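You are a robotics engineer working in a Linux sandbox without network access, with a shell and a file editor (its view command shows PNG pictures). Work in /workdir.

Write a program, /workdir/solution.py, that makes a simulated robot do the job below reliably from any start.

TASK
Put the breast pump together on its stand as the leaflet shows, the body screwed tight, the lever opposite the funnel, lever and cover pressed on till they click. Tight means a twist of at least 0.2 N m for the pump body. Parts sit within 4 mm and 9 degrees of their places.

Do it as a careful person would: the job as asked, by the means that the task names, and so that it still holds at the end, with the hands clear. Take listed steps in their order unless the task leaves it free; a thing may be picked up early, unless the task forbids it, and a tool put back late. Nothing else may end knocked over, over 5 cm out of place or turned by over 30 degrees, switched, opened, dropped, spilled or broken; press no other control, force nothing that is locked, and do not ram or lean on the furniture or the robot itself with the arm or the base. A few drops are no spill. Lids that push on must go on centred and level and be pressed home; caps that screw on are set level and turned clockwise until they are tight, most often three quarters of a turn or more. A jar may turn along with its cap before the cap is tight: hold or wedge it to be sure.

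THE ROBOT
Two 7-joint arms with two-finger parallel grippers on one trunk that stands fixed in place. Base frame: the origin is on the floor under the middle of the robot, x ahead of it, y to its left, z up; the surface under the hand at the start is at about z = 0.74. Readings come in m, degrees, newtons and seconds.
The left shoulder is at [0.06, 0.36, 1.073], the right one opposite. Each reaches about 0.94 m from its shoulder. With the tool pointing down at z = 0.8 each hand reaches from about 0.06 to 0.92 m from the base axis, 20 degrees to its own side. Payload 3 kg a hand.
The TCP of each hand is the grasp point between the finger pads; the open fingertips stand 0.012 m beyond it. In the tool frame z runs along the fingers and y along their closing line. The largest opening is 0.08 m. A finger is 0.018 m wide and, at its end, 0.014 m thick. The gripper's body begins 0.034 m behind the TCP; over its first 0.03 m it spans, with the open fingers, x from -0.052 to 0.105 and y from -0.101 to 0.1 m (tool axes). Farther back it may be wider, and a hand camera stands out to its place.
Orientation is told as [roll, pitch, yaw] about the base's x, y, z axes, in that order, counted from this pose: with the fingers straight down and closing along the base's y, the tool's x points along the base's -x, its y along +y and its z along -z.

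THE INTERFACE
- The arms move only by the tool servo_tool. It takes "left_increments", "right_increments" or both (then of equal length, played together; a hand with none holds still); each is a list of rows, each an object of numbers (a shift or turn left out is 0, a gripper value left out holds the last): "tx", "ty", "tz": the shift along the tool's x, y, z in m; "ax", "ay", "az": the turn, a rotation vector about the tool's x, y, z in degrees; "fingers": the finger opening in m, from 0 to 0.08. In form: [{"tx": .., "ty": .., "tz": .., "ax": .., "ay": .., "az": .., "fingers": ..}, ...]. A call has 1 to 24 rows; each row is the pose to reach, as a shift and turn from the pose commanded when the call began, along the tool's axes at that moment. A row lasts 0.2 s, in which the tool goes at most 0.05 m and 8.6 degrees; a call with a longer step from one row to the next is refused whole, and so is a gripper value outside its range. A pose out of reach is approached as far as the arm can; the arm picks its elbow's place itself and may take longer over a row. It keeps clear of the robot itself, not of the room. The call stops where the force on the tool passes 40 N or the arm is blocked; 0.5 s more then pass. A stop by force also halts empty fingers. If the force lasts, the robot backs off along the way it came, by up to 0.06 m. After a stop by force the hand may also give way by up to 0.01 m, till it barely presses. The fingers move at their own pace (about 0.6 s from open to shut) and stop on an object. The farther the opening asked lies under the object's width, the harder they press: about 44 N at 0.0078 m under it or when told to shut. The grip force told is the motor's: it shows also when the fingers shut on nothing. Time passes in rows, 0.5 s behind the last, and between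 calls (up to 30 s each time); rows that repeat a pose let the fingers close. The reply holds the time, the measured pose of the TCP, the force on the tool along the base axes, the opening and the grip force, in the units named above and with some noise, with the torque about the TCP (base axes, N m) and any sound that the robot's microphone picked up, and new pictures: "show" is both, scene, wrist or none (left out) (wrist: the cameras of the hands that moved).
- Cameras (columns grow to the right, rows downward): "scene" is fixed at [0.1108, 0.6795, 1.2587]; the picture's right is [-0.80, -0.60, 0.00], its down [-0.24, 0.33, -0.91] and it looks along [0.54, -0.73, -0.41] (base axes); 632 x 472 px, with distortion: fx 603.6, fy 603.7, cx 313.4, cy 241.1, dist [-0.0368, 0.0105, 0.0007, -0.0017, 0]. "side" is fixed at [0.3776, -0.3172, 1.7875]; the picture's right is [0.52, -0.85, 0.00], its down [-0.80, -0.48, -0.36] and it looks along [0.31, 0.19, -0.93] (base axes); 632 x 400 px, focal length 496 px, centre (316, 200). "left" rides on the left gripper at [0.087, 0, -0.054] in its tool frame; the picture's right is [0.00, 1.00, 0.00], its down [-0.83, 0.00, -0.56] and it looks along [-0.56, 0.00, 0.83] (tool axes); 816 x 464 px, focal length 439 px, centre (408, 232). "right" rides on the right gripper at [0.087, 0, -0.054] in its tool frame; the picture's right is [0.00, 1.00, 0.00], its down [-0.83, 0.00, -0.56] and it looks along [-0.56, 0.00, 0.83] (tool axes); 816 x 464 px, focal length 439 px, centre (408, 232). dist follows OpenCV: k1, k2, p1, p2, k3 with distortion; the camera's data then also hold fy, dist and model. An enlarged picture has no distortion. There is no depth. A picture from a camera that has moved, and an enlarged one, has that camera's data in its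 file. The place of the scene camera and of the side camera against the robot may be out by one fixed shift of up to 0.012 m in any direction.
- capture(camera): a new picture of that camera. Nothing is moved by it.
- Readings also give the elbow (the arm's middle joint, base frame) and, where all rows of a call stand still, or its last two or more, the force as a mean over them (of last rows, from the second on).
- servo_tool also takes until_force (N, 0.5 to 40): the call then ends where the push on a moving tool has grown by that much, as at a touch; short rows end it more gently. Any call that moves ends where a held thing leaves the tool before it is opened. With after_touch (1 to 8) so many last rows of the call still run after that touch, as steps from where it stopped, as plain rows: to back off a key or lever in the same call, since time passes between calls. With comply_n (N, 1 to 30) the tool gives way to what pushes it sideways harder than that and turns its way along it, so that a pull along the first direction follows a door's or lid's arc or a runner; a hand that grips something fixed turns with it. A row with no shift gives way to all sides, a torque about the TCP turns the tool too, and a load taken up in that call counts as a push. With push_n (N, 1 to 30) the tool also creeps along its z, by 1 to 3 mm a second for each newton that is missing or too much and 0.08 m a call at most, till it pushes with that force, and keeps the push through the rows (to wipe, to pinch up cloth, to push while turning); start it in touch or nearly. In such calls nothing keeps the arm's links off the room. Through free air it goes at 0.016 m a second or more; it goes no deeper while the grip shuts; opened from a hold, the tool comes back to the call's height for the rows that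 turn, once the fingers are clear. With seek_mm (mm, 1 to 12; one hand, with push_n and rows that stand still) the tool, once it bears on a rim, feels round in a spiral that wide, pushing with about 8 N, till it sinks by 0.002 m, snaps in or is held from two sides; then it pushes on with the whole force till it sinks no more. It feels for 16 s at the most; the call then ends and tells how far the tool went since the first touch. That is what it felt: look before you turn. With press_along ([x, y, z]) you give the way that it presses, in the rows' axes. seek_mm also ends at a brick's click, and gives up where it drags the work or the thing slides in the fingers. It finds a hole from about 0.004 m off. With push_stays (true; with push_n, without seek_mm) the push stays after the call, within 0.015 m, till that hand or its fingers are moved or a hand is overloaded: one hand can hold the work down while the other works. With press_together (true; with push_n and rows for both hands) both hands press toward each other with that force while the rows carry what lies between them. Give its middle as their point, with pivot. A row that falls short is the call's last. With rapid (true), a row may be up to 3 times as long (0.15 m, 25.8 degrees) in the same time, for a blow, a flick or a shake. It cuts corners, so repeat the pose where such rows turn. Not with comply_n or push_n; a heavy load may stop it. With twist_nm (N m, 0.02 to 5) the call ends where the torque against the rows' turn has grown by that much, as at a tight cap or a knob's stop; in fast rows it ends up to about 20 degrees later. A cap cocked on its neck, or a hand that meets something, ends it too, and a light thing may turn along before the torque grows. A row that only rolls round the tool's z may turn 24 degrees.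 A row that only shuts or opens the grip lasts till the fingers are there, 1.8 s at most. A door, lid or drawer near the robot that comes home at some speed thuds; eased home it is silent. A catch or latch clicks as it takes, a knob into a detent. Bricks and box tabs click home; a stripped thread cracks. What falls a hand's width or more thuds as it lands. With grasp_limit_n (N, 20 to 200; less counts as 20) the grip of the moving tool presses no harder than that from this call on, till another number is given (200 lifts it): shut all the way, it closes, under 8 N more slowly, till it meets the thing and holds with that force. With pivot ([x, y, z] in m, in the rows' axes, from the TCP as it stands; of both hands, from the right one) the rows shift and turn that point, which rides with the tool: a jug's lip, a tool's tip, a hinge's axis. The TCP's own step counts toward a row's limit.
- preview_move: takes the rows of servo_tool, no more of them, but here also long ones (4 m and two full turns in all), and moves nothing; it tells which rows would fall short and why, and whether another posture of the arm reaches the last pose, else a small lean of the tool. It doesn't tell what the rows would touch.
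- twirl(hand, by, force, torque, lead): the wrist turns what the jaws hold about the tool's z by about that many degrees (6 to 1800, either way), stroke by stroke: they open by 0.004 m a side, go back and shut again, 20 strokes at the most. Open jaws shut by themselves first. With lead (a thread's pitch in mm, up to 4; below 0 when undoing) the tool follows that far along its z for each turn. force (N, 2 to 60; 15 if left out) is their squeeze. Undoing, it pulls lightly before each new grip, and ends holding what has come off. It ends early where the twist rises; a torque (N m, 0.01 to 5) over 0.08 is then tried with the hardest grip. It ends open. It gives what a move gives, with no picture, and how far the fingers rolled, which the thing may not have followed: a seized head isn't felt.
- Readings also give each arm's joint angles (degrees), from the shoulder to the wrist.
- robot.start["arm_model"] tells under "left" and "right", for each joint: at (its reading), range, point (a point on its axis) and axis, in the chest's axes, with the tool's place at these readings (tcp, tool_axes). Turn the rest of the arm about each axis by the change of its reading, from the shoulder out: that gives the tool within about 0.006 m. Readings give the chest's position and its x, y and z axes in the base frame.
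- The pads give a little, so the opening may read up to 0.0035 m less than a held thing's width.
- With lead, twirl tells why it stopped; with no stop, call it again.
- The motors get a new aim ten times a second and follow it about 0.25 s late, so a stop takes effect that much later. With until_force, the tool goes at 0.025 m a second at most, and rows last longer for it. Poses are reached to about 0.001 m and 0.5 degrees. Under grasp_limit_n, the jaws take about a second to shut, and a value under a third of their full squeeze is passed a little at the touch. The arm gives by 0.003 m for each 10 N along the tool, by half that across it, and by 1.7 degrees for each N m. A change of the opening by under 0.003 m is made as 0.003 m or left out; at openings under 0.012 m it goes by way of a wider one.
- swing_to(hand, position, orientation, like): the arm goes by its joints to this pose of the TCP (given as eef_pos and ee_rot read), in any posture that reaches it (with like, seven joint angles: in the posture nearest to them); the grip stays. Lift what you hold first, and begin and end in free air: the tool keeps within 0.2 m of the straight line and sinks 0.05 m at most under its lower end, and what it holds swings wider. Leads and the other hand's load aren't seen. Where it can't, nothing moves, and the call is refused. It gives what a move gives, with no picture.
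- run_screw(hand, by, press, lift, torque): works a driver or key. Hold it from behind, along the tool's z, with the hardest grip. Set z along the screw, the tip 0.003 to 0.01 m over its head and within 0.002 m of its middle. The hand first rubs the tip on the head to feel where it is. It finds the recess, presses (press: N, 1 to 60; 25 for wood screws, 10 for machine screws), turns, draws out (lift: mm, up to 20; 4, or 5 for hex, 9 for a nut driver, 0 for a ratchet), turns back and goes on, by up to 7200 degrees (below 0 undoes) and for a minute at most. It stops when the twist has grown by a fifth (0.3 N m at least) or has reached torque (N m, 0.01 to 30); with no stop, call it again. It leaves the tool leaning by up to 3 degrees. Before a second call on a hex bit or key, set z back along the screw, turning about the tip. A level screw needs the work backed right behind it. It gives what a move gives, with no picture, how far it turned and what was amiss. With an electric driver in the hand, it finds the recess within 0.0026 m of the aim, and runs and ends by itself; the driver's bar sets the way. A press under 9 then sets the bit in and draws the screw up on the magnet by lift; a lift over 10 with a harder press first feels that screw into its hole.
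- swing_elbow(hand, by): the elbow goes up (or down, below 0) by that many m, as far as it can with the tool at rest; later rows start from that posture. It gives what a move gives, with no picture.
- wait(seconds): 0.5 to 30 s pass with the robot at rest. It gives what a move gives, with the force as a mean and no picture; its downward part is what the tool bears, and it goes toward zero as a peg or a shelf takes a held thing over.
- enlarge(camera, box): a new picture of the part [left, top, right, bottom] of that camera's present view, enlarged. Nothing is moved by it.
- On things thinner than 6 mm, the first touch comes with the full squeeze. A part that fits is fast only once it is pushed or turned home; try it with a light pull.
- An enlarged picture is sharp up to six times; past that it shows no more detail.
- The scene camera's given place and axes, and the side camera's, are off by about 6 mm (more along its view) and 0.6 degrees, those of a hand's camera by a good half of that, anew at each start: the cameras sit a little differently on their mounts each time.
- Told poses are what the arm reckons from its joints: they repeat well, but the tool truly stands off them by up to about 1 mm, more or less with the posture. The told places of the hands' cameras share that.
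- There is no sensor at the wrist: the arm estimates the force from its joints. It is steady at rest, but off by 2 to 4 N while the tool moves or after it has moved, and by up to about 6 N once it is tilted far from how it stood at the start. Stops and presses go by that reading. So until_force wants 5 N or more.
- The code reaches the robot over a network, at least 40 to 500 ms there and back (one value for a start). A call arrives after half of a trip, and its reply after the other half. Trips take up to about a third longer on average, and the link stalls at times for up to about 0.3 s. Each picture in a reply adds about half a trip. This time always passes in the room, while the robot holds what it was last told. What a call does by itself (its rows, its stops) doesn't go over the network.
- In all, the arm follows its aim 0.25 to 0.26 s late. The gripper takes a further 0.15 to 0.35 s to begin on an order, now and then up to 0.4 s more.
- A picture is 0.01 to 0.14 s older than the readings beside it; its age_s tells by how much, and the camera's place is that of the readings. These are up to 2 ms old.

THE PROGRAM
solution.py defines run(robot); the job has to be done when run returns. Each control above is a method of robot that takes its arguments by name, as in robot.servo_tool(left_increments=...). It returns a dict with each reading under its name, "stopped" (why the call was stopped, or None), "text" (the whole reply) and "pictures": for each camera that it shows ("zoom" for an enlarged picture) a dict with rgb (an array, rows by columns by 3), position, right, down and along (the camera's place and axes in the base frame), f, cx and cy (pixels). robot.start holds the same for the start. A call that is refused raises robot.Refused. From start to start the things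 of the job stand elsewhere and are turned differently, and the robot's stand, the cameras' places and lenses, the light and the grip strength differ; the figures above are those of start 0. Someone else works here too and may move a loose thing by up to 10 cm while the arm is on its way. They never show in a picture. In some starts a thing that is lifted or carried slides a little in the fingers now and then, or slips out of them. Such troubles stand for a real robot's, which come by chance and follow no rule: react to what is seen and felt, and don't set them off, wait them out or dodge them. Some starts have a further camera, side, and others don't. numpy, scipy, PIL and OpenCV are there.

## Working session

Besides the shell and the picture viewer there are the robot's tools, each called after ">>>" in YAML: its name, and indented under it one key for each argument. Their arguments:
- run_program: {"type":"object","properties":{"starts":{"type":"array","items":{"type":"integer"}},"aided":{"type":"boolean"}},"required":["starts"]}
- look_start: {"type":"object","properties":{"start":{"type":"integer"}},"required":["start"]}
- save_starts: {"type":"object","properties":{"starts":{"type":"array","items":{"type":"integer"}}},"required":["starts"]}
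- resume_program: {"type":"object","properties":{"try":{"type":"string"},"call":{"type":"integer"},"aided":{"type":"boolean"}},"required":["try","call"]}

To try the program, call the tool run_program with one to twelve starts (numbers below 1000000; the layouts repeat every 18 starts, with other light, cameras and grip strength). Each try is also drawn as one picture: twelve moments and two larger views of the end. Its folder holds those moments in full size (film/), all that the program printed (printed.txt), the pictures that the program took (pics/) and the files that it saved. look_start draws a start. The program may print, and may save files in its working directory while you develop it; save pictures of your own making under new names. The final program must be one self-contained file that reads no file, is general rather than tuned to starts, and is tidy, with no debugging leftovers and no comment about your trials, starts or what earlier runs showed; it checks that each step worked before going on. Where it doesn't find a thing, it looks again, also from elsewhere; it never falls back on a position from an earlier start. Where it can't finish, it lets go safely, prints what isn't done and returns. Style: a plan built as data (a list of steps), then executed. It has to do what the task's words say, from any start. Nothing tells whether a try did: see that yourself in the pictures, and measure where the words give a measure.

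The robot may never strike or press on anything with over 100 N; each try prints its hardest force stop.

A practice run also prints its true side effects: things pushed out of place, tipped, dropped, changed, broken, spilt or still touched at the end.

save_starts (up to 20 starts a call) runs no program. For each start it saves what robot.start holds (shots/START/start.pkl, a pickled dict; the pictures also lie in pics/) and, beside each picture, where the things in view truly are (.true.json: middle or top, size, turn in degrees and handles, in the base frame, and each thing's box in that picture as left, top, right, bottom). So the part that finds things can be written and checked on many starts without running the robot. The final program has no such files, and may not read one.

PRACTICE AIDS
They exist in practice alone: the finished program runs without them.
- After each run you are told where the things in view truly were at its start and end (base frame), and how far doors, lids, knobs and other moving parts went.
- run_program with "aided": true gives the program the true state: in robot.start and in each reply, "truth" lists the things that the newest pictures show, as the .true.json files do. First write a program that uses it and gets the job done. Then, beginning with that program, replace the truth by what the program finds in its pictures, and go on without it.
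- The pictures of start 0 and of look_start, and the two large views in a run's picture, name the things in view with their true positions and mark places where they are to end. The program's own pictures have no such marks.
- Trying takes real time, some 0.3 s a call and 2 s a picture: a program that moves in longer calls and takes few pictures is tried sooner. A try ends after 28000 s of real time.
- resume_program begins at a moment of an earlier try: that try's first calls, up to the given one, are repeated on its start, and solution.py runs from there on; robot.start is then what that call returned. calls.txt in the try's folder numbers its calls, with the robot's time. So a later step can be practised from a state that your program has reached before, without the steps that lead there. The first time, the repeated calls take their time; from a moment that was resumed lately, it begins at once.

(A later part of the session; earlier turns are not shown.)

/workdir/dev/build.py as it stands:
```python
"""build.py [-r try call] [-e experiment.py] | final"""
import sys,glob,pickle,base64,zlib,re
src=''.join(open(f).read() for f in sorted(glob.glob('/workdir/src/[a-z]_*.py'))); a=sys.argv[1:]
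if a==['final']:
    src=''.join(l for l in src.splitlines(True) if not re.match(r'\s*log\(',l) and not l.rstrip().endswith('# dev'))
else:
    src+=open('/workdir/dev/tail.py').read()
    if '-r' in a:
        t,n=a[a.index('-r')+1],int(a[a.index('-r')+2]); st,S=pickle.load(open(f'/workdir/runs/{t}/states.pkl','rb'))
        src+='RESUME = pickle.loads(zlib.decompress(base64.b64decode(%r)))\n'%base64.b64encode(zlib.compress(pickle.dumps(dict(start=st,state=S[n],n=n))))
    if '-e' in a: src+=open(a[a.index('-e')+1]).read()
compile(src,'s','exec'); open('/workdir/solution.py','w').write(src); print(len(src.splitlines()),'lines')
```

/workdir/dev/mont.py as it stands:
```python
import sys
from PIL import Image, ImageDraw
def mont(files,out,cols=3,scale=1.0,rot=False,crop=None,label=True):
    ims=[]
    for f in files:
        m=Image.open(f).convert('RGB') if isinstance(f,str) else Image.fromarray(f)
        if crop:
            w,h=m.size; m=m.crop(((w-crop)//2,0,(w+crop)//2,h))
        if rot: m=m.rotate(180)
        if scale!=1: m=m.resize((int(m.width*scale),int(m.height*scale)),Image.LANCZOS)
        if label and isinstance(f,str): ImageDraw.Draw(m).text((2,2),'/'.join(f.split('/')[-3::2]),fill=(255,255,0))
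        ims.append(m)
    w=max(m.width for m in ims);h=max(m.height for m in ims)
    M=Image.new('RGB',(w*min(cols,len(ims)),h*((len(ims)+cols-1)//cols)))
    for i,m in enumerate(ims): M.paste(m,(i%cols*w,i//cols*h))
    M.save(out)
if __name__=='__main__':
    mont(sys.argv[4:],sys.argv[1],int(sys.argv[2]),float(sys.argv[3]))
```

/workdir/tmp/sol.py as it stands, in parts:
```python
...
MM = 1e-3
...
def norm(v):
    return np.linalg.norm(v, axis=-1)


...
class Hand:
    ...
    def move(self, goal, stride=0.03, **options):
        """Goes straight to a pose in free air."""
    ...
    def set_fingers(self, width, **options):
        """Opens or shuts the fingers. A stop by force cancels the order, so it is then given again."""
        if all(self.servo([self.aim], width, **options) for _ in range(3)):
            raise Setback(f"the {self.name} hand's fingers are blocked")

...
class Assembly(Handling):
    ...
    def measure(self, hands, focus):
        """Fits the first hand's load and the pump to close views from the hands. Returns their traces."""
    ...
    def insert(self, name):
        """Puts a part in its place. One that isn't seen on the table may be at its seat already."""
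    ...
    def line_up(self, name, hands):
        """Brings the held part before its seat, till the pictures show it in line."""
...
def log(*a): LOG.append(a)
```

```bash
cd /workdir && cat > dev/p204.py <<'EOF'
import sys
sys.path.insert(0,'dev'); from ed import ed
ed('f', '''    def open(self, width):
''', '''    def relax(self):
        """Lets a part that has given in the grip spring back, till it is nearly round again."""
        for width in np.arange(self.girth - 5 * MM, self.width + 3 * MM, -6 * MM)[::-1]:
            self.set_fingers(width)
            log("relax", width * 1000, self.width * 1000, self.squeeze)

    def open(self, width):
''')
ed('i', '''        hand.move(line[0])
        self.line_up(name, hands)
''', '''        hand.move(line[0])
        self.line_up(name, hands)
        hand.relax()
        self.measure(hands, part.centre)  # dev
''')
EOF
python3 dev/p204.py; cat > dev/x11.py <<'EOF'
def EXPERIMENT(robot):
    job = Assembly(robot); job.surveyed = True
    job.insert('cushion')
EOF
python3 dev/build.py -r 071_start227 505 -e dev/x11.py
```

```text
2335 lines
```

>>> resume_program:
  try: "071_start227"
  call: 505

```text
start 227: the program ran to its end; ended at 834 s after 37 calls; force stops 0; side effects: pump bottle is still touched; picture: runs/073_start227/film.png
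truly, at the start (base frame, m): pump stand middle [0.738, 0.095, 0.763], turned 86.0 degrees; collecting bottle middle [0.733, -0.019, 0.787], turned 59.0 degrees; pump valve middle [0.571, 0.258, 0.752], turned -47.0 degrees; pump diaphragm middle [0.465, -0.04, 0.752], turned -20.0 degrees; pump stem middle [0.664, -0.253, 0.763], turned -74.0 degrees; pump funnel middle [0.751, 0.252, 0.769], turned -34.0 degrees; funnel cushion middle [0.565, -0.048, 0.762], turned 46.0 degrees; pump body middle [0.899, 0.395, 0.76], turned 115.0 degrees; pump lever middle [0.853, -0.254, 0.761], turned -42.0 degrees; funnel cover middle [0.707, 0.496, 0.752], turned 141.0 degrees; lever post middle [0.74, -0.22, 0.787], turned -90.0 degrees; funnel block middle [0.66, 0.325, 0.751], turned -90.0 degrees
truly, at the end (base frame, m): pump stand middle [0.518, 0.11, 0.763], turned 63.0 degrees; collecting bottle middle [0.518, 0.11, 0.8], turned 52.0 degrees; pump valve middle [0.518, 0.11, 0.847], turned -87.0 degrees; pump diaphragm middle [0.518, 0.111, 0.909], turned 24.0 degrees; pump stem middle [0.518, 0.111, 0.924], turned -78.0 degrees; pump funnel middle [0.565, 0.15, 0.91], turned -1.0 degrees; funnel cushion middle [0.93, 0.41, 0.755], turned 158.0 degrees; pump body middle [0.532, 0.122, 0.873], turned -140.0 degrees; pump lever middle [0.502, 0.097, 0.879], turned -139.0 degrees; funnel cover middle [0.707, 0.496, 0.752], turned 141.0 degrees; funnel block middle [0.66, 0.325, 0.751], turned -90.0 degrees; lever post middle [0.74, -0.22, 0.787], turned -90.0 degrees; leaflet middle [0.99, 0.079, 0.873], turned -94.0 degrees
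<run_path>.Setback: the cushion caught on its way in
```

```bash
cd /workdir && cut -c1-150 $(ls -d runs/073*)/log.txt
```

```text
#506 771s fetch cushion left 1.14 0.0488 [0 0 49.5] [-0 -0 -1] (0.938 inf)
#513 785s inspect 0.875 [564.5 -48 762.4] v513.jpg
#516 792s grip 21.1 48.8 [-0.12 0.36 -0.71] 25.5
#519 795s in hand 0.699 [0.79 1.23 1.03] [0.4 -0.08 0] v519.jpg
#522 801s brace right 134 0 2.48 [60.5] 2.48
#527 811s grip 51.9 53 [-0.07 -0.05 -0.01] 26.7
#529 812s in hand 0.702 [-0.29 -0.59 -0.52] [-0.13 0.13 0] v529.jpg
#529 812s measure (0.669) pump [-0.48 0.1 0.11] [-0.11 -0.14 0.09] 0.373 hold [-0.66 -0.13 0.53] v529.jpg
#529 812s last funnel 0.642 (0)
#529 812s line up [-0.2 1 -10.6] [0.04 -0.01 -0]
#531 814s in hand 0.709 [0.13 0.2 0.03] [0.02 -0.02 0] v531.jpg
#531 814s measure (0.686) pump [0.01 -0.16 -0.1] [0.04 0 -0.02] 0.333 hold [0.23 0.08 -0.04] v531.jpg
#531 814s last funnel 0.664 (0)
#531 814s line up [-0.06 -0.5 -0.34] [0.06 0 -0]
#533 817s relax 25.8 26.2 0
#534 818s TEXT servo_tool heard: thud
#534 818s relax 31.8 32.1 0.1
#535 819s relax 37.8 38.1 0.1
#536 820s relax 43.8 44 0.1
#537 820s in hand 0.367 [12 33.4 11.2] [40.9 -18.2 -2.8] v537.jpg
#537 820s measure (0.627) pump [0.11 1.02 0.85] [-0.79 1.44 -0.16] 1.72 hold [35.2 2.9 -11.6] v537.jpg
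#539 828s push 14.3 0 give 10.5 [6.7 6.3 11.3] 44.2
#539 828s pushed 0 [9.8 33.3 43.9]
#541 830s in hand 0.38 [2.4 7.7 -0.7] [6.5 -0.7 0.1] v541.jpg
#541 830s measure (0.685) pump [-1 -2.4 -0.4] [0.65 -1.29 -0.01] 0.46 hold [6.5 0.4 -5.2] v541.jpg
#541 830s seen [16.9 41.3 49.7]
#542 834s Traceback (most recent call last):
  File "solution.py", line 2317, in run
    try: (EXPERIMENT or _run)(r)
         ~~~~~~~~~~~~~~~~~~~~^^^
  File "solution.py", line 2335, in EXPERIMENT
    job.insert('cushion')
    ~~~~~~~~~~^^^^^^^^^^^
  File "solution.py", line 1885, in insert
    hand = self.hover(name, hands) if at_seat else self.put_in(name, hands)
                                                   ~~~~~~~~~~~^^^^^^^^^^^^^
  File "solution.py", line 1947, in put_in
    raise Setback(f"the {name} caught on its way in")
<run_path>.Setback: the cushion caught on its way in

#542 834s END real 771 cpu 12.2
```

```bash
cd /workdir && rm -rf src && cp -r tmp/src_072 src && cp tmp/final_072.py solution.py && python3 -m py_compile solution.py && wc solution.py && md5sum solution.py tmp/final_072.py && grep -n -i -E "open\(|truth|debug|imwrite|pickle|TODO|start [0-9]|trial" solution.py | head -20
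```

```text
  2211  13276 112362 solution.py
a8d49d3560ba86a0cb947b836e3b6a1a  solution.py
a8d49d3560ba86a0cb947b836e3b6a1a  tmp/final_072.py
1119:    def open(self, width):
1133:        self.open(max(opening, eased(self.girth), eased(self.width + 2 * MM)))
1535:            hand.open(opened(width))
1597:        giver.open(opened(giver.girth))
```

```bash
cd /workdir && sed -n 1,140p solution.py
```

```text
"""Puts the breast pump together on its stand.

The parts are known by their shapes. Both hand cameras survey the table, and the outlines of the
shapes are fitted to the pictures. Grasps, hand-overs and arm postures are chosen by testing
candidates for reach and clearance. PLAN, at the end of the file, lists the leaflet's steps.
Lengths are in metres, except in the tables of shapes, where they are in millimetres.
"""
import itertools
from contextlib import suppress
from dataclasses import dataclass, field
from functools import cache, cached_property, partial

import cv2
import numpy as np
from scipy import ndimage
from scipy.sparse.csgraph import dijkstra
from scipy.spatial import ConvexHull, cKDTree
from scipy.spatial.transform import Rotation

MM = 1e-3
DEG = np.pi / 180
TABLE = 0.74
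X, Y, Z = np.eye(3)


# ------------------------------------------------------------------ frames

def norm(v):
    return np.linalg.norm(v, axis=-1)


def unit(v):
    return v / np.maximum(norm(v), 1e-12)[..., None]


def frame(position=(0, 0, 0), rotation=np.eye(3)):
    pose = np.eye(4)
    pose[:3, :3], pose[:3, 3] = rotation, position
    return pose


def turn(axis, degrees, about=(0, 0, 0)):
    rotation = Rotation.from_rotvec(np.asarray(axis, float) * degrees * DEG).as_matrix()
    return frame(about - rotation @ about, rotation)


def twist(six, about=(0, 0, 0)):
    """A shift and a rotation vector (radians) about a point, as a frame."""
    return frame(six[:3]) @ turn(six[3:], 1 / DEG, about)


def inv(pose):
    return np.linalg.inv(pose)


def carry(pose, points):
    """Points moved by one pose, or by each of a stack of poses."""
    return points @ np.swapaxes(pose[..., :3, :3], -1, -2) + pose[..., None, :3, 3]


def spot(pose, point):
    return pose[..., :3, :3] @ point + pose[..., :3, 3]


def angle(a, b):
    return np.degrees(np.arccos(np.clip((unit(a) * unit(b)).sum(-1), -1, 1)))


def turn_onto(a, b, about=(0, 0, 0)):
    """The least turn that takes direction a to direction b."""
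    axis = np.cross(a, b)
    if norm(axis) < 1e-9:
        axis = np.cross(a, X if abs(a[0]) < 0.9 else Y)
    return turn(unit(axis), angle(a, b), about)


def upright(pose):
    return turn_onto(pose[:3, 2], Z, pose[:3, 3]) @ pose


def difference(start, end):
    """Shift and rotation vector (degrees) from one pose to another, in the first one's axes."""
    step = inv(start) @ end
    return step[:3, 3], Rotation.from_matrix(step[:3, :3]).as_rotvec(degrees=True)


def bearing(direction):
    return np.degrees(np.arctan2(direction[..., 1], direction[..., 0]))


def wrap(degrees):
    return (degrees + 180) % 360 - 180


def fractions(length, step):
    count = max(1, int(round(length / step)))
    return (np.arange(count) + 0.5) / count


# ------------------------------------------------------------------ solids

class Lathe:
    """A profile of (radius, height) pairs, counter-clockwise, swept round the z axis."""

    def __init__(self, profile, place=np.eye(4), rings=True):
        self.profile = np.array(profile, float) * MM
        self.place, self.back, self.rings = place, inv(place), rings
        self.side = np.roll(self.profile, -1, 0) - self.profile
        self.normal = unit(self.side[:, ::-1] * [1, -1])

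    def distance(self, points):
        local = carry(self.back, points)
        r = np.hypot(local[..., 0], local[..., 1])[..., None] - self.profile[:, 0] + 1e-9
        z = local[..., 2, None] - self.profile[:, 1]
        dr, dz = self.side.T
        along = np.clip((r * dr + z * dz) / (dr * dr + dz * dz), 0, 1)
        crossed = ((z >= 0) != (z >= dz)) & ((r * dz - z * dr) * dz < 0)
        return np.hypot(r - along * dr, z - along * dz).min(-1) * (1 - 2 * (crossed.sum(-1) % 2))

    def surface(self, step):
        rings = []
        for start, side in zip(self.profile, self.side):
            for share in np.arange(0, 1, 1 / np.ceil(norm(side) / step)):
                r, z = start + share * side
                if r > 0:
                    a = 2 * np.pi * fractions(max(2 * np.pi * r, 8 * step), step)
                    rings.append(np.c_[r * np.cos(a), r * np.sin(a), np.full(len(a), z)])
        return carry(self.place, np.vstack(rings))

    def chunks(self):
        """Sets of points whose convex hulls make up the solid."""
        a = 2 * np.pi * fractions(20, 1)
        rings = [carry(self.place, np.c_[r * np.cos(a), r * np.sin(a), np.full(len(a), z)]) for r, z in self.profile]
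        return [np.vstack([rings[k - 1], rings[k]]) for k in range(len(rings)) if self.side[k - 1, 1] > 0]

    def outline(self, eye, step):
        """Points on the edges that face the eye, their tangents and their outward directions."""
        eye = spot(self.back, eye)
        found = [np.zeros((0, 9))]
        for k, (r, z) in enumerate(self.profile):
```

>>> run_program:
  starts: [251,252,253,254,255,256,257,258,259,260,261,262]

```text
start 251: the program ran to its end; ended at 880 s after 564 calls; force stops 0; side effects: none; picture: runs/074_start251/film.png
truly, at the start (base frame, m): pump stand middle [0.629, 0.116, 0.763], turned 104.0 degrees; collecting bottle middle [0.64, -0.012, 0.787], turned 143.0 degrees; pump valve middle [0.506, 0.024, 0.752], turned 88.0 degrees; pump diaphragm middle [0.766, 0.0, 0.752], turned -116.0 degrees; pump stem middle [0.614, -0.104, 0.763], turned -114.0 degrees; pump funnel middle [0.513, 0.413, 0.769], turned -135.0 degrees; funnel cushion middle [0.626, 0.231, 0.762], turned 11.0 degrees; pump body middle [0.777, 0.271, 0.76], turned -41.0 degrees; pump lever middle [0.804, -0.127, 0.761], turned -95.0 degrees; funnel cover middle [0.783, 0.432, 0.752], turned -159.0 degrees; lever post middle [0.69, -0.17, 0.787], turned -90.0 degrees; funnel block middle [0.61, 0.375, 0.751], turned -90.0 degrees; leaflet middle [0.945, 0.225, 0.873], turned -89.0 degrees
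truly, at the end (base frame, m): pump stand middle [0.439, -0.131, 0.763], turned 51.0 degrees; collecting bottle middle [0.44, -0.13, 0.799], turned 138.0 degrees; pump valve middle [0.439, -0.13, 0.846], turned 91.0 degrees; pump diaphragm middle [0.44, -0.13, 0.909], turned -170.0 degrees; pump stem middle [0.439, -0.13, 0.924], turned -156.0 degrees; pump funnel middle [0.481, -0.084, 0.909], turned -163.0 degrees; funnel cushion middle [0.485, -0.08, 0.913], turned 16.0 degrees; pump body middle [0.452, -0.117, 0.873], turned -132.0 degrees; pump lever middle [0.426, -0.146, 0.878], turned -132.0 degrees; funnel cover middle [0.499, -0.063, 0.932], turned -166.0 degrees; funnel block middle [0.61, 0.375, 0.751], turned -90.0 degrees
The pump is put together.

start 252: the program ran to its end; ended at 1027 s after 678 calls; force stops 0; side effects: none; picture: runs/074_start252/film.png
truly, at the start (base frame, m): pump stand middle [0.569, -0.15, 0.763], turned 167.0 degrees; collecting bottle middle [0.724, 0.051, 0.787], turned 54.0 degrees; pump valve middle [0.85, -0.23, 0.752], turned 178.0 degrees; pump diaphragm middle [0.608, -0.032, 0.752], turned 180.0 degrees; pump stem middle [0.672, -0.267, 0.763], turned -176.0 degrees; pump funnel middle [0.78, 0.315, 0.769], turned -69.0 degrees; funnel cushion middle [0.727, 0.204, 0.762], turned 60.0 degrees; pump body middle [0.748, -0.177, 0.76], turned -119.0 degrees; pump lever middle [0.849, -0.37, 0.761], turned -96.0 degrees; funnel cover middle [0.508, 0.129, 0.752], turned -120.0 degrees; funnel block middle [0.61, 0.175, 0.751], turned -90.0 degrees; lever post middle [0.69, -0.37, 0.787], turned -90.0 degrees; leaflet middle [0.962, 0.033, 0.873], turned -90.0 degrees
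truly, at the end (base frame, m): pump stand middle [0.437, -0.038, 0.763], turned 136.0 degrees; collecting bottle middle [0.438, -0.038, 0.799], turned 15.0 degrees; pump valve middle [0.438, -0.038, 0.846], turned -93.0 degrees; pump diaphragm middle [0.439, -0.039, 0.909], turned -140.0 degrees; pump stem middle [0.439, -0.038, 0.924], turned -149.0 degrees; pump funnel middle [0.38, -0.06, 0.909], turned -161.0 degrees; funnel cushion middle [0.374, -0.062, 0.912], turned -23.0 degrees; pump body middle [0.421, -0.045, 0.873], turned 21.0 degrees; pump lever middle [0.458, -0.031, 0.878], turned 21.0 degrees; funnel cover middle [0.353, -0.07, 0.931], turned 142.0 degrees
Setback: the lever has slipped out of the fingers
Setback: the lever has slipped out of the fingers
The pump is put together.

start 253: the program ran to its end; ended at 1483 s after 877 calls; force stops 0; side effects: none; picture: runs/074_start253/film.png
truly, at the start (base frame, m): pump stand middle [0.657, 0.158, 0.763], turned -88.0 degrees; collecting bottle middle [0.507, 0.123, 0.787], turned -21.0 degrees; pump valve middle [0.807, 0.15, 0.752], turned 40.0 degrees; pump diaphragm middle [0.655, 0.035, 0.752], turned -60.0 degrees; pump stem middle [0.555, 0.003, 0.763], turned 177.0 degrees; pump funnel middle [0.529, 0.221, 0.769], turned -48.0 degrees; funnel cushion middle [0.419, 0.23, 0.762], turned 173.0 degrees; pump body middle [0.782, -0.024, 0.76], turned -94.0 degrees; pump lever middle [0.711, -0.214, 0.764], turned 139.0 degrees; funnel cover middle [0.75, 0.462, 0.752], turned 76.0 degrees; lever post middle [0.646, -0.173, 0.787], turned -52.0 degrees; funnel block middle [0.61, 0.375, 0.751], turned -90.0 degrees
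truly, at the end (base frame, m): pump stand middle [0.411, -0.071, 0.763], turned -148.0 degrees; collecting bottle middle [0.411, -0.07, 0.799], turned -32.0 degrees; pump valve middle [0.411, -0.07, 0.846], turned -43.0 degrees; pump diaphragm middle [0.411, -0.07, 0.909], turned -54.0 degrees; pump stem middle [0.412, -0.07, 0.924], turned -174.0 degrees; pump funnel middle [0.437, -0.014, 0.909], turned 161.0 degrees; funnel cushion middle [0.44, -0.008, 0.913], turned 159.0 degrees; pump body middle [0.418, -0.053, 0.873], turned -115.0 degrees; pump lever middle [0.402, -0.089, 0.878], turned -115.0 degrees; funnel cover middle [0.449, 0.011, 0.932], turned 90.0 degrees; funnel block middle [0.61, 0.375, 0.751], turned -90.0 degrees
Setback: the body has slipped out of the fingers
Setback: the funnel has slipped out of the fingers
Setback: the right arm was stopped: out of reach
Setback: the right arm was stopped: out of reach
The pump is put together.

start 254: the program ran to its end; ended at 1309 s after 655 calls; force stops 0; side effects: none; picture: runs/074_start254/film.png
truly, at the start (base frame, m): pump stand middle [0.492, 0.101, 0.763], turned 111.0 degrees; collecting bottle middle [0.644, 0.15, 0.787], turned 149.0 degrees; pump valve middle [0.729, 0.253, 0.752], turned -13.0 degrees; pump diaphragm middle [0.499, -0.082, 0.752], turned 104.0 degrees; pump stem middle [0.584, -0.123, 0.763], turned -49.0 degrees; pump funnel middle [0.42, 0.238, 0.769], turned 3.0 degrees; funnel cushion middle [0.71, 0.364, 0.762], turned 21.0 degrees; pump body middle [0.504, 0.385, 0.76], turned -93.0 degrees; pump lever middle [0.729, -0.026, 0.761], turned 77.0 degrees; funnel cover middle [0.774, 0.116, 0.752], turned 98.0 degrees; funnel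 block middle [0.61, 0.325, 0.751], turned -90.0 degrees; lever post middle [0.69, -0.22, 0.787], turned -90.0 degrees
truly, at the end (base frame, m): pump stand middle [0.496, 0.103, 0.763], turned 111.0 degrees; collecting bottle middle [0.496, 0.104, 0.799], turned 129.0 degrees; pump valve middle [0.496, 0.104, 0.846], turned -95.0 degrees; pump diaphragm middle [0.497, 0.104, 0.909], turned 101.0 degrees; pump stem middle [0.497, 0.104, 0.924], turned -47.0 degrees; pump funnel middle [0.544, 0.144, 0.909], turned 7.0 degrees; funnel cushion middle [0.548, 0.148, 0.913], turned 8.0 degrees; pump body middle [0.51, 0.116, 0.873], turned -140.0 degrees; pump lever middle [0.48, 0.091, 0.878], turned -140.0 degrees; funnel cover middle [0.565, 0.162, 0.931], turned 91.0 degrees; funnel block middle [0.61, 0.325, 0.751], turned -90.0 degrees
Setback: the left hand didn't get hold of a part
The pump is put together.

start 255: the program ran to its end; ended at 988 s after 579 calls; force stops 0; side effects: none; picture: runs/074_start255/film.png
truly, at the start (base frame, m): pump stand middle [0.714, 0.13, 0.763], turned 4.0 degrees; collecting bottle middle [0.75, -0.027, 0.787], turned 36.0 degrees; pump valve middle [0.548, 0.036, 0.752], turned 42.0 degrees; pump diaphragm middle [0.845, 0.08, 0.752], turned -118.0 degrees; pump stem middle [0.832, -0.061, 0.763], turned 165.0 degrees; pump funnel middle [0.581, 0.276, 0.769], turned 79.0 degrees; funnel cushion middle [0.555, 0.159, 0.762], turned -86.0 degrees; pump body middle [0.784, 0.285, 0.76], turned 146.0 degrees; pump lever middle [0.759, -0.154, 0.761], turned 80.0 degrees; funnel cover middle [0.815, 0.457, 0.752], turned -52.0 degrees; funnel block middle [0.66, 0.325, 0.751], turned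 -90.0 degrees; lever post middle [0.747, -0.243, 0.787], turned -85.0 degrees
truly, at the end (base frame, m): pump stand middle [0.528, -0.128, 0.763], turned -26.0 degrees; collecting bottle middle [0.528, -0.128, 0.799], turned 180.0 degrees; pump valve middle [0.527, -0.128, 0.846], turned 154.0 degrees; pump diaphragm middle [0.528, -0.128, 0.909], turned 172.0 degrees; pump stem middle [0.528, -0.128, 0.924], turned -130.0 degrees; pump funnel middle [0.466, -0.133, 0.909], turned -48.0 degrees; funnel cushion middle [0.46, -0.133, 0.913], turned 146.0 degrees; pump body middle [0.509, -0.129, 0.873], turned 5.0 degrees; pump lever middle [0.548, -0.126, 0.878], turned 5.0 degrees; funnel cover middle [0.438, -0.135, 0.932], turned 175.0 degrees
The pump is put together.

start 256: the program ran to its end; ended at 875 s after 583 calls; force stops 0; side effects: none; picture: runs/074_start256/film.png
truly, at the start (base frame, m): pump stand middle [0.7, 0.1, 0.763], turned -90.0 degrees; collecting bottle middle [0.804, -0.067, 0.787], turned -112.0 degrees; pump valve middle [0.598, 0.014, 0.752], turned -170.0 degrees; pump diaphragm middle [0.693, -0.046, 0.752], turned -139.0 degrees; pump stem middle [0.521, -0.101, 0.763], turned -27.0 degrees; pump funnel middle [0.512, 0.175, 0.769], turned 134.0 degrees; funnel cushion middle [0.825, 0.099, 0.762], turned 129.0 degrees; pump body middle [0.812, 0.292, 0.76], turned -10.0 degrees; pump lever middle [0.49, -0.001, 0.761], turned -116.0 degrees; funnel cover middle [0.811, 0.413, 0.752], turned 79.0 degrees; funnel block middle [0.66, 0.325, 0.751], turned -90.0 degrees; lever post middle [0.74, -0.22, 0.787], turned -90.0 degrees
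truly, at the end (base frame, m): pump stand middle [0.61, 0.121, 0.763], turned -113.0 degrees; collecting bottle middle [0.611, 0.121, 0.799], turned 79.0 degrees; pump valve middle [0.611, 0.122, 0.846], turned -28.0 degrees; pump diaphragm middle [0.611, 0.121, 0.909], turned -130.0 degrees; pump stem middle [0.611, 0.122, 0.924], turned 6.0 degrees; pump funnel middle [0.551, 0.102, 0.909], turned 10.0 degrees; funnel cushion middle [0.546, 0.1, 0.913], turned -31.0 degrees; pump body middle [0.593, 0.116, 0.873], turned 18.0 degrees; pump lever middle [0.63, 0.128, 0.878], turned 17.0 degrees; funnel cover middle [0.525, 0.093, 0.932], turned -56.0 degrees
The pump is put together.

start 257: the program ran to its end; ended at 854 s after 552 calls; force stops 0; side effects: none; picture: runs/074_start257/film.png
truly, at the start (base frame, m): pump stand middle [0.651, 0.118, 0.763], turned -178.0 degrees; collecting bottle middle [0.637, -0.084, 0.787], turned 168.0 degrees; pump valve middle [0.547, -0.072, 0.752], turned 38.0 degrees; pump diaphragm middle [0.768, 0.046, 0.752], turned 73.0 degrees; pump stem middle [0.516, -0.207, 0.763], turned 116.0 degrees; pump funnel middle [0.488, 0.334, 0.769], turned 124.0 degrees; funnel cushion middle [0.768, 0.123, 0.762], turned -79.0 degrees; pump body middle [0.522, 0.122, 0.76], turned 119.0 degrees; pump lever middle [0.809, -0.235, 0.761], turned -42.0 degrees; funnel cover middle [0.667, 0.482, 0.752], turned 62.0 degrees; lever post middle [0.69, -0.22, 0.787], turned -90.0 degrees; funnel block middle [0.61, 0.325, 0.751], turned -90.0 degrees; leaflet middle [0.94, 0.108, 0.873], turned -84.0 degrees
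truly, at the end (base frame, m): pump stand middle [0.384, -0.019, 0.763], turned 143.0 degrees; collecting bottle middle [0.385, -0.019, 0.799], turned -36.0 degrees; pump valve middle [0.385, -0.018, 0.846], turned 144.0 degrees; pump diaphragm middle [0.386, -0.019, 0.909], turned 90.0 degrees; pump stem middle [0.386, -0.019, 0.924], turned 123.0 degrees; pump funnel middle [0.447, -0.012, 0.909], turned 96.0 degrees; funnel cushion middle [0.453, -0.011, 0.912], turned -114.0 degrees; pump body middle [0.403, -0.017, 0.873], turned -174.0 degrees; pump lever middle [0.364, -0.021, 0.878], turned -174.0 degrees; funnel cover middle [0.475, -0.009, 0.931], turned 31.0 degrees; funnel block middle [0.61, 0.325, 0.751], turned -90.0 degrees
The pump is put together.

start 258: the program ran to its end; ended at 1026 s after 629 calls; force stops 1, the hardest at 40 N; side effects: none; picture: runs/074_start258/film.png
truly, at the start (base frame, m): pump stand middle [0.729, 0.176, 0.763], turned 59.0 degrees; collecting bottle middle [0.546, 0.054, 0.787], turned -53.0 degrees; pump valve middle [0.552, 0.175, 0.752], turned 171.0 degrees; pump diaphragm middle [0.666, 0.055, 0.752], turned 10.0 degrees; pump stem middle [0.771, 0.004, 0.763], turned -156.0 degrees; pump funnel middle [0.653, 0.539, 0.769], turned 141.0 degrees; funnel cushion middle [0.547, 0.243, 0.762], turned -174.0 degrees; pump body middle [0.709, 0.32, 0.78], turned -76.0 degrees; pump lever middle [0.723, -0.178, 0.76], turned 54.0 degrees; funnel cover middle [0.711, 0.433, 0.752], turned -4.0 degrees; lever post middle [0.67, -0.232, 0.787], turned -63.0 degrees; funnel block middle [0.61, 0.375, 0.751], turned -90.0 degrees
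truly, at the end (base frame, m): pump stand middle [0.501, -0.121, 0.763], turned -2.0 degrees; collecting bottle middle [0.501, -0.121, 0.799], turned 99.0 degrees; pump valve middle [0.502, -0.121, 0.846], turned -43.0 degrees; pump diaphragm middle [0.502, -0.121, 0.909], turned -13.0 degrees; pump stem middle [0.502, -0.121, 0.924], turned 160.0 degrees; pump funnel middle [0.439, -0.13, 0.909], turned 8.0 degrees; funnel cushion middle [0.433, -0.131, 0.912], turned 143.0 degrees; pump body middle [0.483, -0.124, 0.873], turned 8.0 degrees; pump lever middle [0.522, -0.118, 0.878], turned 8.0 degrees; funnel cover middle [0.411, -0.134, 0.931], turned -118.0 degrees; funnel block middle [0.61, 0.375, 0.751], turned -90.0 degrees
Setback: the left hand didn't get hold of a part
The pump is put together.

start 259: the program ran to its end; ended at 1065 s after 623 calls; force stops 0; side effects: none; picture: runs/074_start259/film.png
truly, at the start (base frame, m): pump stand middle [0.59, 0.153, 0.763], turned 79.0 degrees; collecting bottle middle [0.454, 0.072, 0.787], turned 113.0 degrees; pump valve middle [0.376, 0.002, 0.752], turned 85.0 degrees; pump diaphragm middle [0.81, 0.036, 0.752], turned 97.0 degrees; pump stem middle [0.549, 0.026, 0.763], turned 58.0 degrees; pump funnel middle [0.58, 0.532, 0.769], turned 71.0 degrees; funnel cushion middle [0.762, 0.284, 0.762], turned -63.0 degrees; pump body middle [0.775, 0.191, 0.76], turned -99.0 degrees; pump lever middle [0.805, -0.165, 0.761], turned 109.0 degrees; funnel cover middle [0.704, 0.427, 0.752], turned 28.0 degrees; funnel block middle [0.61, 0.375, 0.751], turned -90.0 degrees; lever post middle [0.69, -0.17, 0.787], turned -90.0 degrees
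truly, at the end (base frame, m): pump stand middle [0.5, -0.129, 0.763], turned 71.0 degrees; collecting bottle middle [0.499, -0.129, 0.799], turned -137.0 degrees; pump valve middle [0.499, -0.129, 0.846], turned -115.0 degrees; pump diaphragm middle [0.499, -0.129, 0.909], turned 36.0 degrees; pump stem middle [0.499, -0.129, 0.924], turned 50.0 degrees; pump funnel middle [0.437, -0.136, 0.909], turned -64.0 degrees; funnel cushion middle [0.431, -0.137, 0.913], turned 144.0 degrees; pump body middle [0.481, -0.131, 0.873], turned 7.0 degrees; pump lever middle [0.52, -0.127, 0.878], turned 7.0 degrees; funnel cover middle [0.41, -0.138, 0.931], turned -90.0 degrees; funnel block middle [0.61, 0.375, 0.751], turned -90.0 degrees
Setback: the left hand didn't get hold of a part
The pump is put together.

start 260: the program ran to its end; ended at 1186 s after 629 calls; force stops 1, the hardest at 40 N; side effects: none; picture: runs/074_start260/film.png
truly, at the start (base frame, m): pump stand middle [0.485, 0.046, 0.763], turned -122.0 degrees; collecting bottle middle [0.752, 0.029, 0.787], turned 60.0 degrees; pump valve middle [0.599, -0.154, 0.752], turned 116.0 degrees; pump diaphragm middle [0.659, -0.064, 0.752], turned 172.0 degrees; pump stem middle [0.798, -0.094, 0.763], turned 21.0 degrees; pump funnel middle [0.465, 0.242, 0.769], turned -68.0 degrees; funnel cushion middle [0.768, 0.406, 0.762], turned -160.0 degrees; pump body middle [0.741, 0.282, 0.76], turned 96.0 degrees; pump lever middle [0.754, -0.304, 0.761], turned 155.0 degrees; funnel cover middle [0.644, 0.135, 0.752], turned 179.0 degrees; funnel block middle [0.61, 0.325, 0.751], turned -90.0 degrees; lever post middle [0.69, -0.22, 0.787], turned -90.0 degrees
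truly, at the end (base frame, m): pump stand middle [0.486, 0.048, 0.763], turned -123.0 degrees; collecting bottle middle [0.486, 0.048, 0.799], turned 76.0 degrees; pump valve middle [0.486, 0.048, 0.846], turned 121.0 degrees; pump diaphragm middle [0.486, 0.047, 0.909], turned -147.0 degrees; pump stem middle [0.486, 0.047, 0.924], turned 74.0 degrees; pump funnel middle [0.521, 0.099, 0.909], turned -47.0 degrees; funnel cushion middle [0.524, 0.104, 0.913], turned -175.0 degrees; pump body middle [0.496, 0.063, 0.873], turned -125.0 degrees; pump lever middle [0.474, 0.031, 0.878], turned -125.0 degrees; funnel cover middle [0.536, 0.122, 0.932], turned -93.0 degrees; funnel block middle [0.61, 0.325, 0.751], turned -90.0 degrees
Setback: the cushion has slipped out of the fingers
The pump is put together.

start 261: the program ran to its end; ended at 1045 s after 624 calls; force stops 0; side effects: none; picture: runs/074_start261/film.png
truly, at the start (base frame, m): pump stand middle [0.732, -0.067, 0.763], turned 179.0 degrees; collecting bottle middle [0.884, -0.283, 0.787], turned -29.0 degrees; pump valve middle [0.668, 0.1, 0.752], turned 164.0 degrees; pump diaphragm middle [0.585, 0.185, 0.752], turned -40.0 degrees; pump stem middle [0.608, 0.024, 0.763], turned -20.0 degrees; pump funnel middle [0.791, 0.318, 0.769], turned 30.0 degrees; funnel cushion middle [0.478, 0.167, 0.762], turned 96.0 degrees; pump body middle [0.938, 0.34, 0.76], turned 163.0 degrees; pump lever middle [0.588, -0.198, 0.761], turned 110.0 degrees; funnel cover middle [0.745, 0.159, 0.752], turned 175.0 degrees; lever post middle [0.74, -0.22, 0.787], turned -90.0 degrees; funnel block middle [0.66, 0.325, 0.751], turned -90.0 degrees
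truly, at the end (base frame, m): pump stand middle [0.452, -0.02, 0.763], turned -136.0 degrees; collecting bottle middle [0.452, -0.02, 0.799], turned 1.0 degrees; pump valve middle [0.452, -0.02, 0.846], turned 75.0 degrees; pump diaphragm middle [0.452, -0.02, 0.909], turned -87.0 degrees; pump stem middle [0.452, -0.02, 0.924], turned 19.0 degrees; pump funnel middle [0.394, -0.045, 0.909], turned -66.0 degrees; funnel cushion middle [0.389, -0.048, 0.912], turned -20.0 degrees; pump body middle [0.435, -0.027, 0.873], turned 24.0 degrees; pump lever middle [0.47, -0.012, 0.878], turned 24.0 degrees; funnel cover middle [0.368, -0.057, 0.931], turned 109.0 degrees
Setback: the right hand didn't get hold of a part
The pump is put together.

start 262: the program ran to its end; ended at 1145 s after 743 calls; force stops 0; side effects: none; picture: runs/074_start262/film.png
truly, at the start (base frame, m): pump stand middle [0.601, 0.091, 0.763], turned -91.0 degrees; collecting bottle middle [0.5, -0.166, 0.787], turned -172.0 degrees; pump valve middle [0.516, -0.043, 0.752], turned 58.0 degrees; pump diaphragm middle [0.615, -0.066, 0.752], turned -117.0 degrees; pump stem middle [0.638, -0.225, 0.763], turned 29.0 degrees; pump funnel middle [0.751, 0.355, 0.769], turned 90.0 degrees; funnel cushion middle [0.762, 0.271, 0.762], turned -154.0 degrees; pump body middle [0.764, 0.087, 0.76], turned -154.0 degrees; pump lever middle [0.721, -0.213, 0.76], turned -167.0 degrees; funnel cover middle [0.417, 0.173, 0.752], turned 3.0 degrees; funnel block middle [0.61, 0.275, 0.751], turned -90.0 degrees; lever post middle [0.747, -0.284, 0.787], turned -61.0 degrees
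truly, at the end (base frame, m): pump stand middle [0.59, 0.069, 0.763], turned -91.0 degrees; collecting bottle middle [0.59, 0.07, 0.799], turned -163.0 degrees; pump valve middle [0.591, 0.07, 0.846], turned 55.0 degrees; pump diaphragm middle [0.591, 0.07, 0.909], turned -118.0 degrees; pump stem middle [0.591, 0.07, 0.924], turned 87.0 degrees; pump funnel middle [0.635, 0.111, 0.91], turned 111.0 degrees; funnel cushion middle [0.639, 0.115, 0.914], turned -147.0 degrees; pump body middle [0.604, 0.082, 0.873], turned -137.0 degrees; pump lever middle [0.575, 0.056, 0.878], turned -137.0 degrees; funnel cover middle [0.654, 0.129, 0.934], turned 19.0 degrees
Setback: the left hand didn't get hold of a part
Setback: the cushion has slipped out of the fingers
The pump is put together.
```

View /workdir/runs/074_start262/film.png

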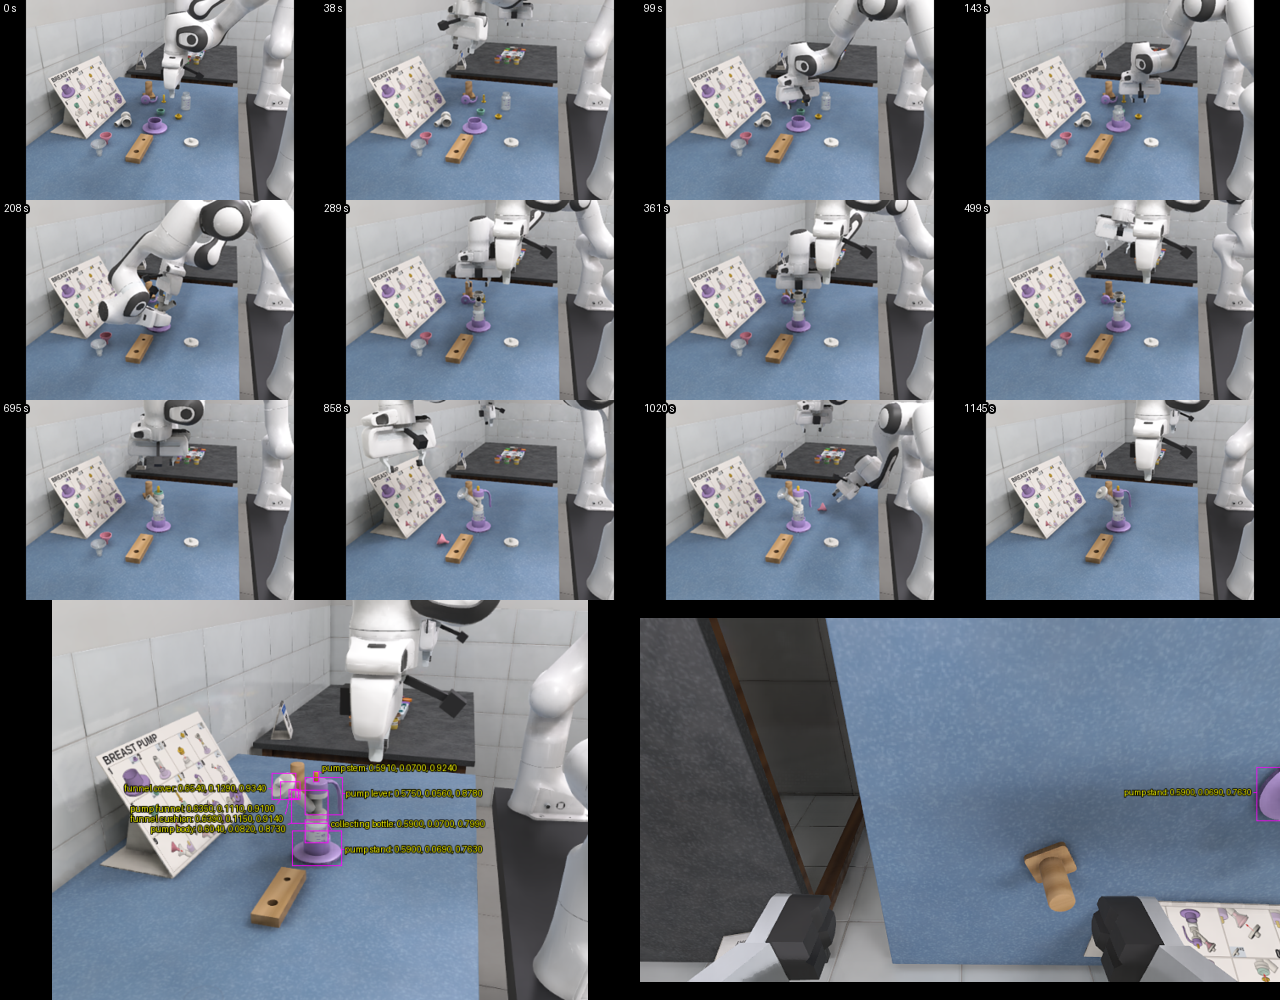

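```bash
cd /workdir && ls runs/074_start262 runs/074_start262/film && ls runs/074_start262/pics | tail -12 && tail -40 runs/074_start262/calls.txt | cut -c1-260
```

```text
runs/074_start262:
calls.txt
film
film.png
pics
printed.txt
solution.py

runs/074_start262/film:
00_0s.png
01_38s.png
02_99s.png
03_143s.png
04_208s.png
05_289s.png
06_361s.png
07_499s.png
08_695s.png
09_858s.png
10_1020s.png
11_1145s.png
759_zoom.json
759_zoom.png
765_zoom.json
765_zoom.png
775_zoom.json
775_zoom.png
777_zoom.json
777_zoom.png
793_zoom.json
793_zoom.png
794_zoom.json
794_zoom.png
704 1087.2 s capture
705 1087.6 s enlarge
706 1088.8 s servo_tool
707 1091.2 s servo_tool
708 1092.4 s servo_tool
709 1093.6 s servo_tool
710 1094.8 s servo_tool
711 1095.0 s enlarge
712 1097.9 s servo_tool
713 1101.0 s swing_to
714 1101.8 s servo_tool
715 1104.5 s swing_to
716 1105.7 s servo_tool
717 1107.1 s servo_tool
718 1109.3 s servo_tool
719 1111.0 s servo_tool
720 1112.0 s servo_tool
721 1112.1 s enlarge
722 1113.5 s servo_tool
723 1113.6 s enlarge
724 1116.2 s servo_tool
725 1117.9 s servo_tool
726 1119.5 s servo_tool
727 1121.0 s servo_tool
728 1122.7 s servo_tool
729 1123.9 s servo_tool
730 1125.1 s servo_tool
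731 1126.1 s servo_tool
732 1127.3 s servo_tool
733 1128.5 s servo_tool
734 1129.8 s servo_tool
735 1131.2 s servo_tool
736 1133.7 s swing_to
737 1134.7 s servo_tool
738 1134.8 s enlarge
739 1135.0 s enlarge
740 1141.3 s swing_to
741 1142.1 s servo_tool
742 1144.5 s swing_to
743 1145.3 s servo_tool
```

```bash
cd /workdir && python3 dev/mont.py tmp/a.png 2 0.8 runs/074_start262/pics/793_zoom.png runs/074_start262/pics/794_zoom.png $(ls runs/074_start251/pics/*zoom.png | sort -t/ -k4 -n | tail -2) && python3 - <<'E'
import numpy as np
R={251:([0.44,-0.13],-132,[0.481,-0.084,0.909],[0.485,-0.08,0.913],[0.499,-0.063,0.932],[0.452,-0.117]),
252:([0.438,-0.038],21,[0.38,-0.06,0.909],[0.374,-0.062,0.912],[0.353,-0.07,0.931],[0.421,-0.045]),
253:([0.411,-0.07],-115,[0.437,-0.014,0.909],[0.44,-0.008,0.913],[0.449,0.011,0.932],[0.418,-0.053]),
254:([0.496,0.104],-140,[0.544,0.144,0.909],[0.548,0.148,0.913],[0.565,0.162,0.931],[0.51,0.116]),
255:([0.528,-0.128],5,[0.466,-0.133,0.909],[0.46,-0.133,0.913],[0.438,-0.135,0.932],[0.509,-0.129]),
256:([0.611,0.121],18,[0.551,0.102,0.909],[0.546,0.1,0.913],[0.525,0.093,0.932],[0.593,0.116]),
257:([0.385,-0.019],-174,[0.447,-0.012,0.909],[0.453,-0.011,0.912],[0.475,-0.009,0.931],[0.403,-0.017]),
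258:([0.502,-0.121],8,[0.439,-0.13,0.909],[0.433,-0.131,0.912],[0.411,-0.134,0.931],[0.483,-0.124]),
259:([0.499,-0.129],7,[0.437,-0.136,0.909],[0.431,-0.137,0.913],[0.41,-0.138,0.931],[0.481,-0.131]),
260:([0.486,0.048],-125,[0.521,0.099,0.909],[0.524,0.104,0.913],[0.536,0.122,0.932],[0.496,0.063]),
261:([0.452,-0.02],24,[0.394,-0.045,0.909],[0.389,-0.048,0.912],[0.368,-0.057,0.931],[0.435,-0.027]),
262:([0.591,0.07],-137,[0.635,0.111,0.91],[0.639,0.115,0.914],[0.654,0.129,0.934],[0.604,0.082])}
for k,(c,y,f,cu,co,b) in R.items():
    d=-np.array([np.cos(np.radians(y)),np.sin(np.radians(y))]);n=np.array([-d[1],d[0]])
    o=[]
    for p in (f,cu,co):
        q=np.array(p[:2])-b;o.append(np.round([1e3*q@d,1e3*q@n,1e3*p[2]],1))
    print(k,*o,'cover-funnel',np.round(o[2]-o[0],1),round(np.linalg.norm(o[2]-o[0]),1))
E
```

```text
251 [4.39e+01 5.00e-01 9.09e+02] [4.96e+01 2.00e-01 9.13e+02] [ 71.6   1.2 932. ] cover-funnel [27.7  0.7 23. ] 36.0
252 [ 4.37e+01 -7.00e-01  9.09e+02] [ 50.  -1. 912.] [ 72.4  -1.  931. ] cover-funnel [28.7 -0.3 22. ] 36.2
253 [ 4.34e+01 -7.00e-01  9.09e+02] [ 5.01e+01 -9.00e-01  9.13e+02] [ 71.1  -1.  932. ] cover-funnel [27.7 -0.3 23. ] 36.0
254 [ 4.40e+01 -4.00e-01  9.09e+02] [4.97e+01 1.00e-01 9.13e+02] [ 7.17e+01 -1.00e-01  9.31e+02] cover-funnel [27.7  0.3 22. ] 35.4
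255 [4.32e+01 2.00e-01 9.09e+02] [ 4.92e+01 -3.00e-01  9.13e+02] [ 7.13e+01 -2.00e-01  9.32e+02] cover-funnel [28.1 -0.4 23. ] 36.3
256 [4.43e+01 3.00e-01 9.09e+02] [4.96e+01 7.00e-01 9.13e+02] [7.18e+01 9.00e-01 9.32e+02] cover-funnel [27.5  0.6 23. ] 35.9
257 [4.43e+01 4.00e-01 9.09e+02] [5.04e+01 7.00e-01 9.12e+02] [7.24e+01 4.00e-01 9.31e+02] cover-funnel [28.1  0.  22. ] 35.7
258 [ 4.44e+01 -2.00e-01  9.09e+02] [ 50.5  -0.  912. ] [ 7.27e+01 -1.00e-01  9.31e+02] cover-funnel [28.3  0.1 22. ] 35.8
259 [ 4.43e+01 -4.00e-01  9.09e+02] [ 5.04e+01 -1.00e-01  9.13e+02] [ 71.3  -1.7 931. ] cover-funnel [27.  -1.3 22. ] 34.9
260 [4.38e+01 2.00e-01 9.09e+02] [4.96e+01 6.00e-01 9.13e+02] [ 71.3   1.1 932. ] cover-funnel [27.5  0.9 23. ] 35.9
261 [ 4.48e+01 -2.00e-01  9.09e+02] [5.06e+01 5.00e-01 9.12e+02] [7.34e+01 2.00e-01 9.31e+02] cover-funnel [28.6  0.4 22. ] 36.1
262 [4.24e+01 1.00e-01 9.10e+02] [4.81e+01 3.00e-01 9.14e+02] [6.86e+01 3.00e-01 9.34e+02] cover-funnel [26.2  0.2 24. ] 35.5
```

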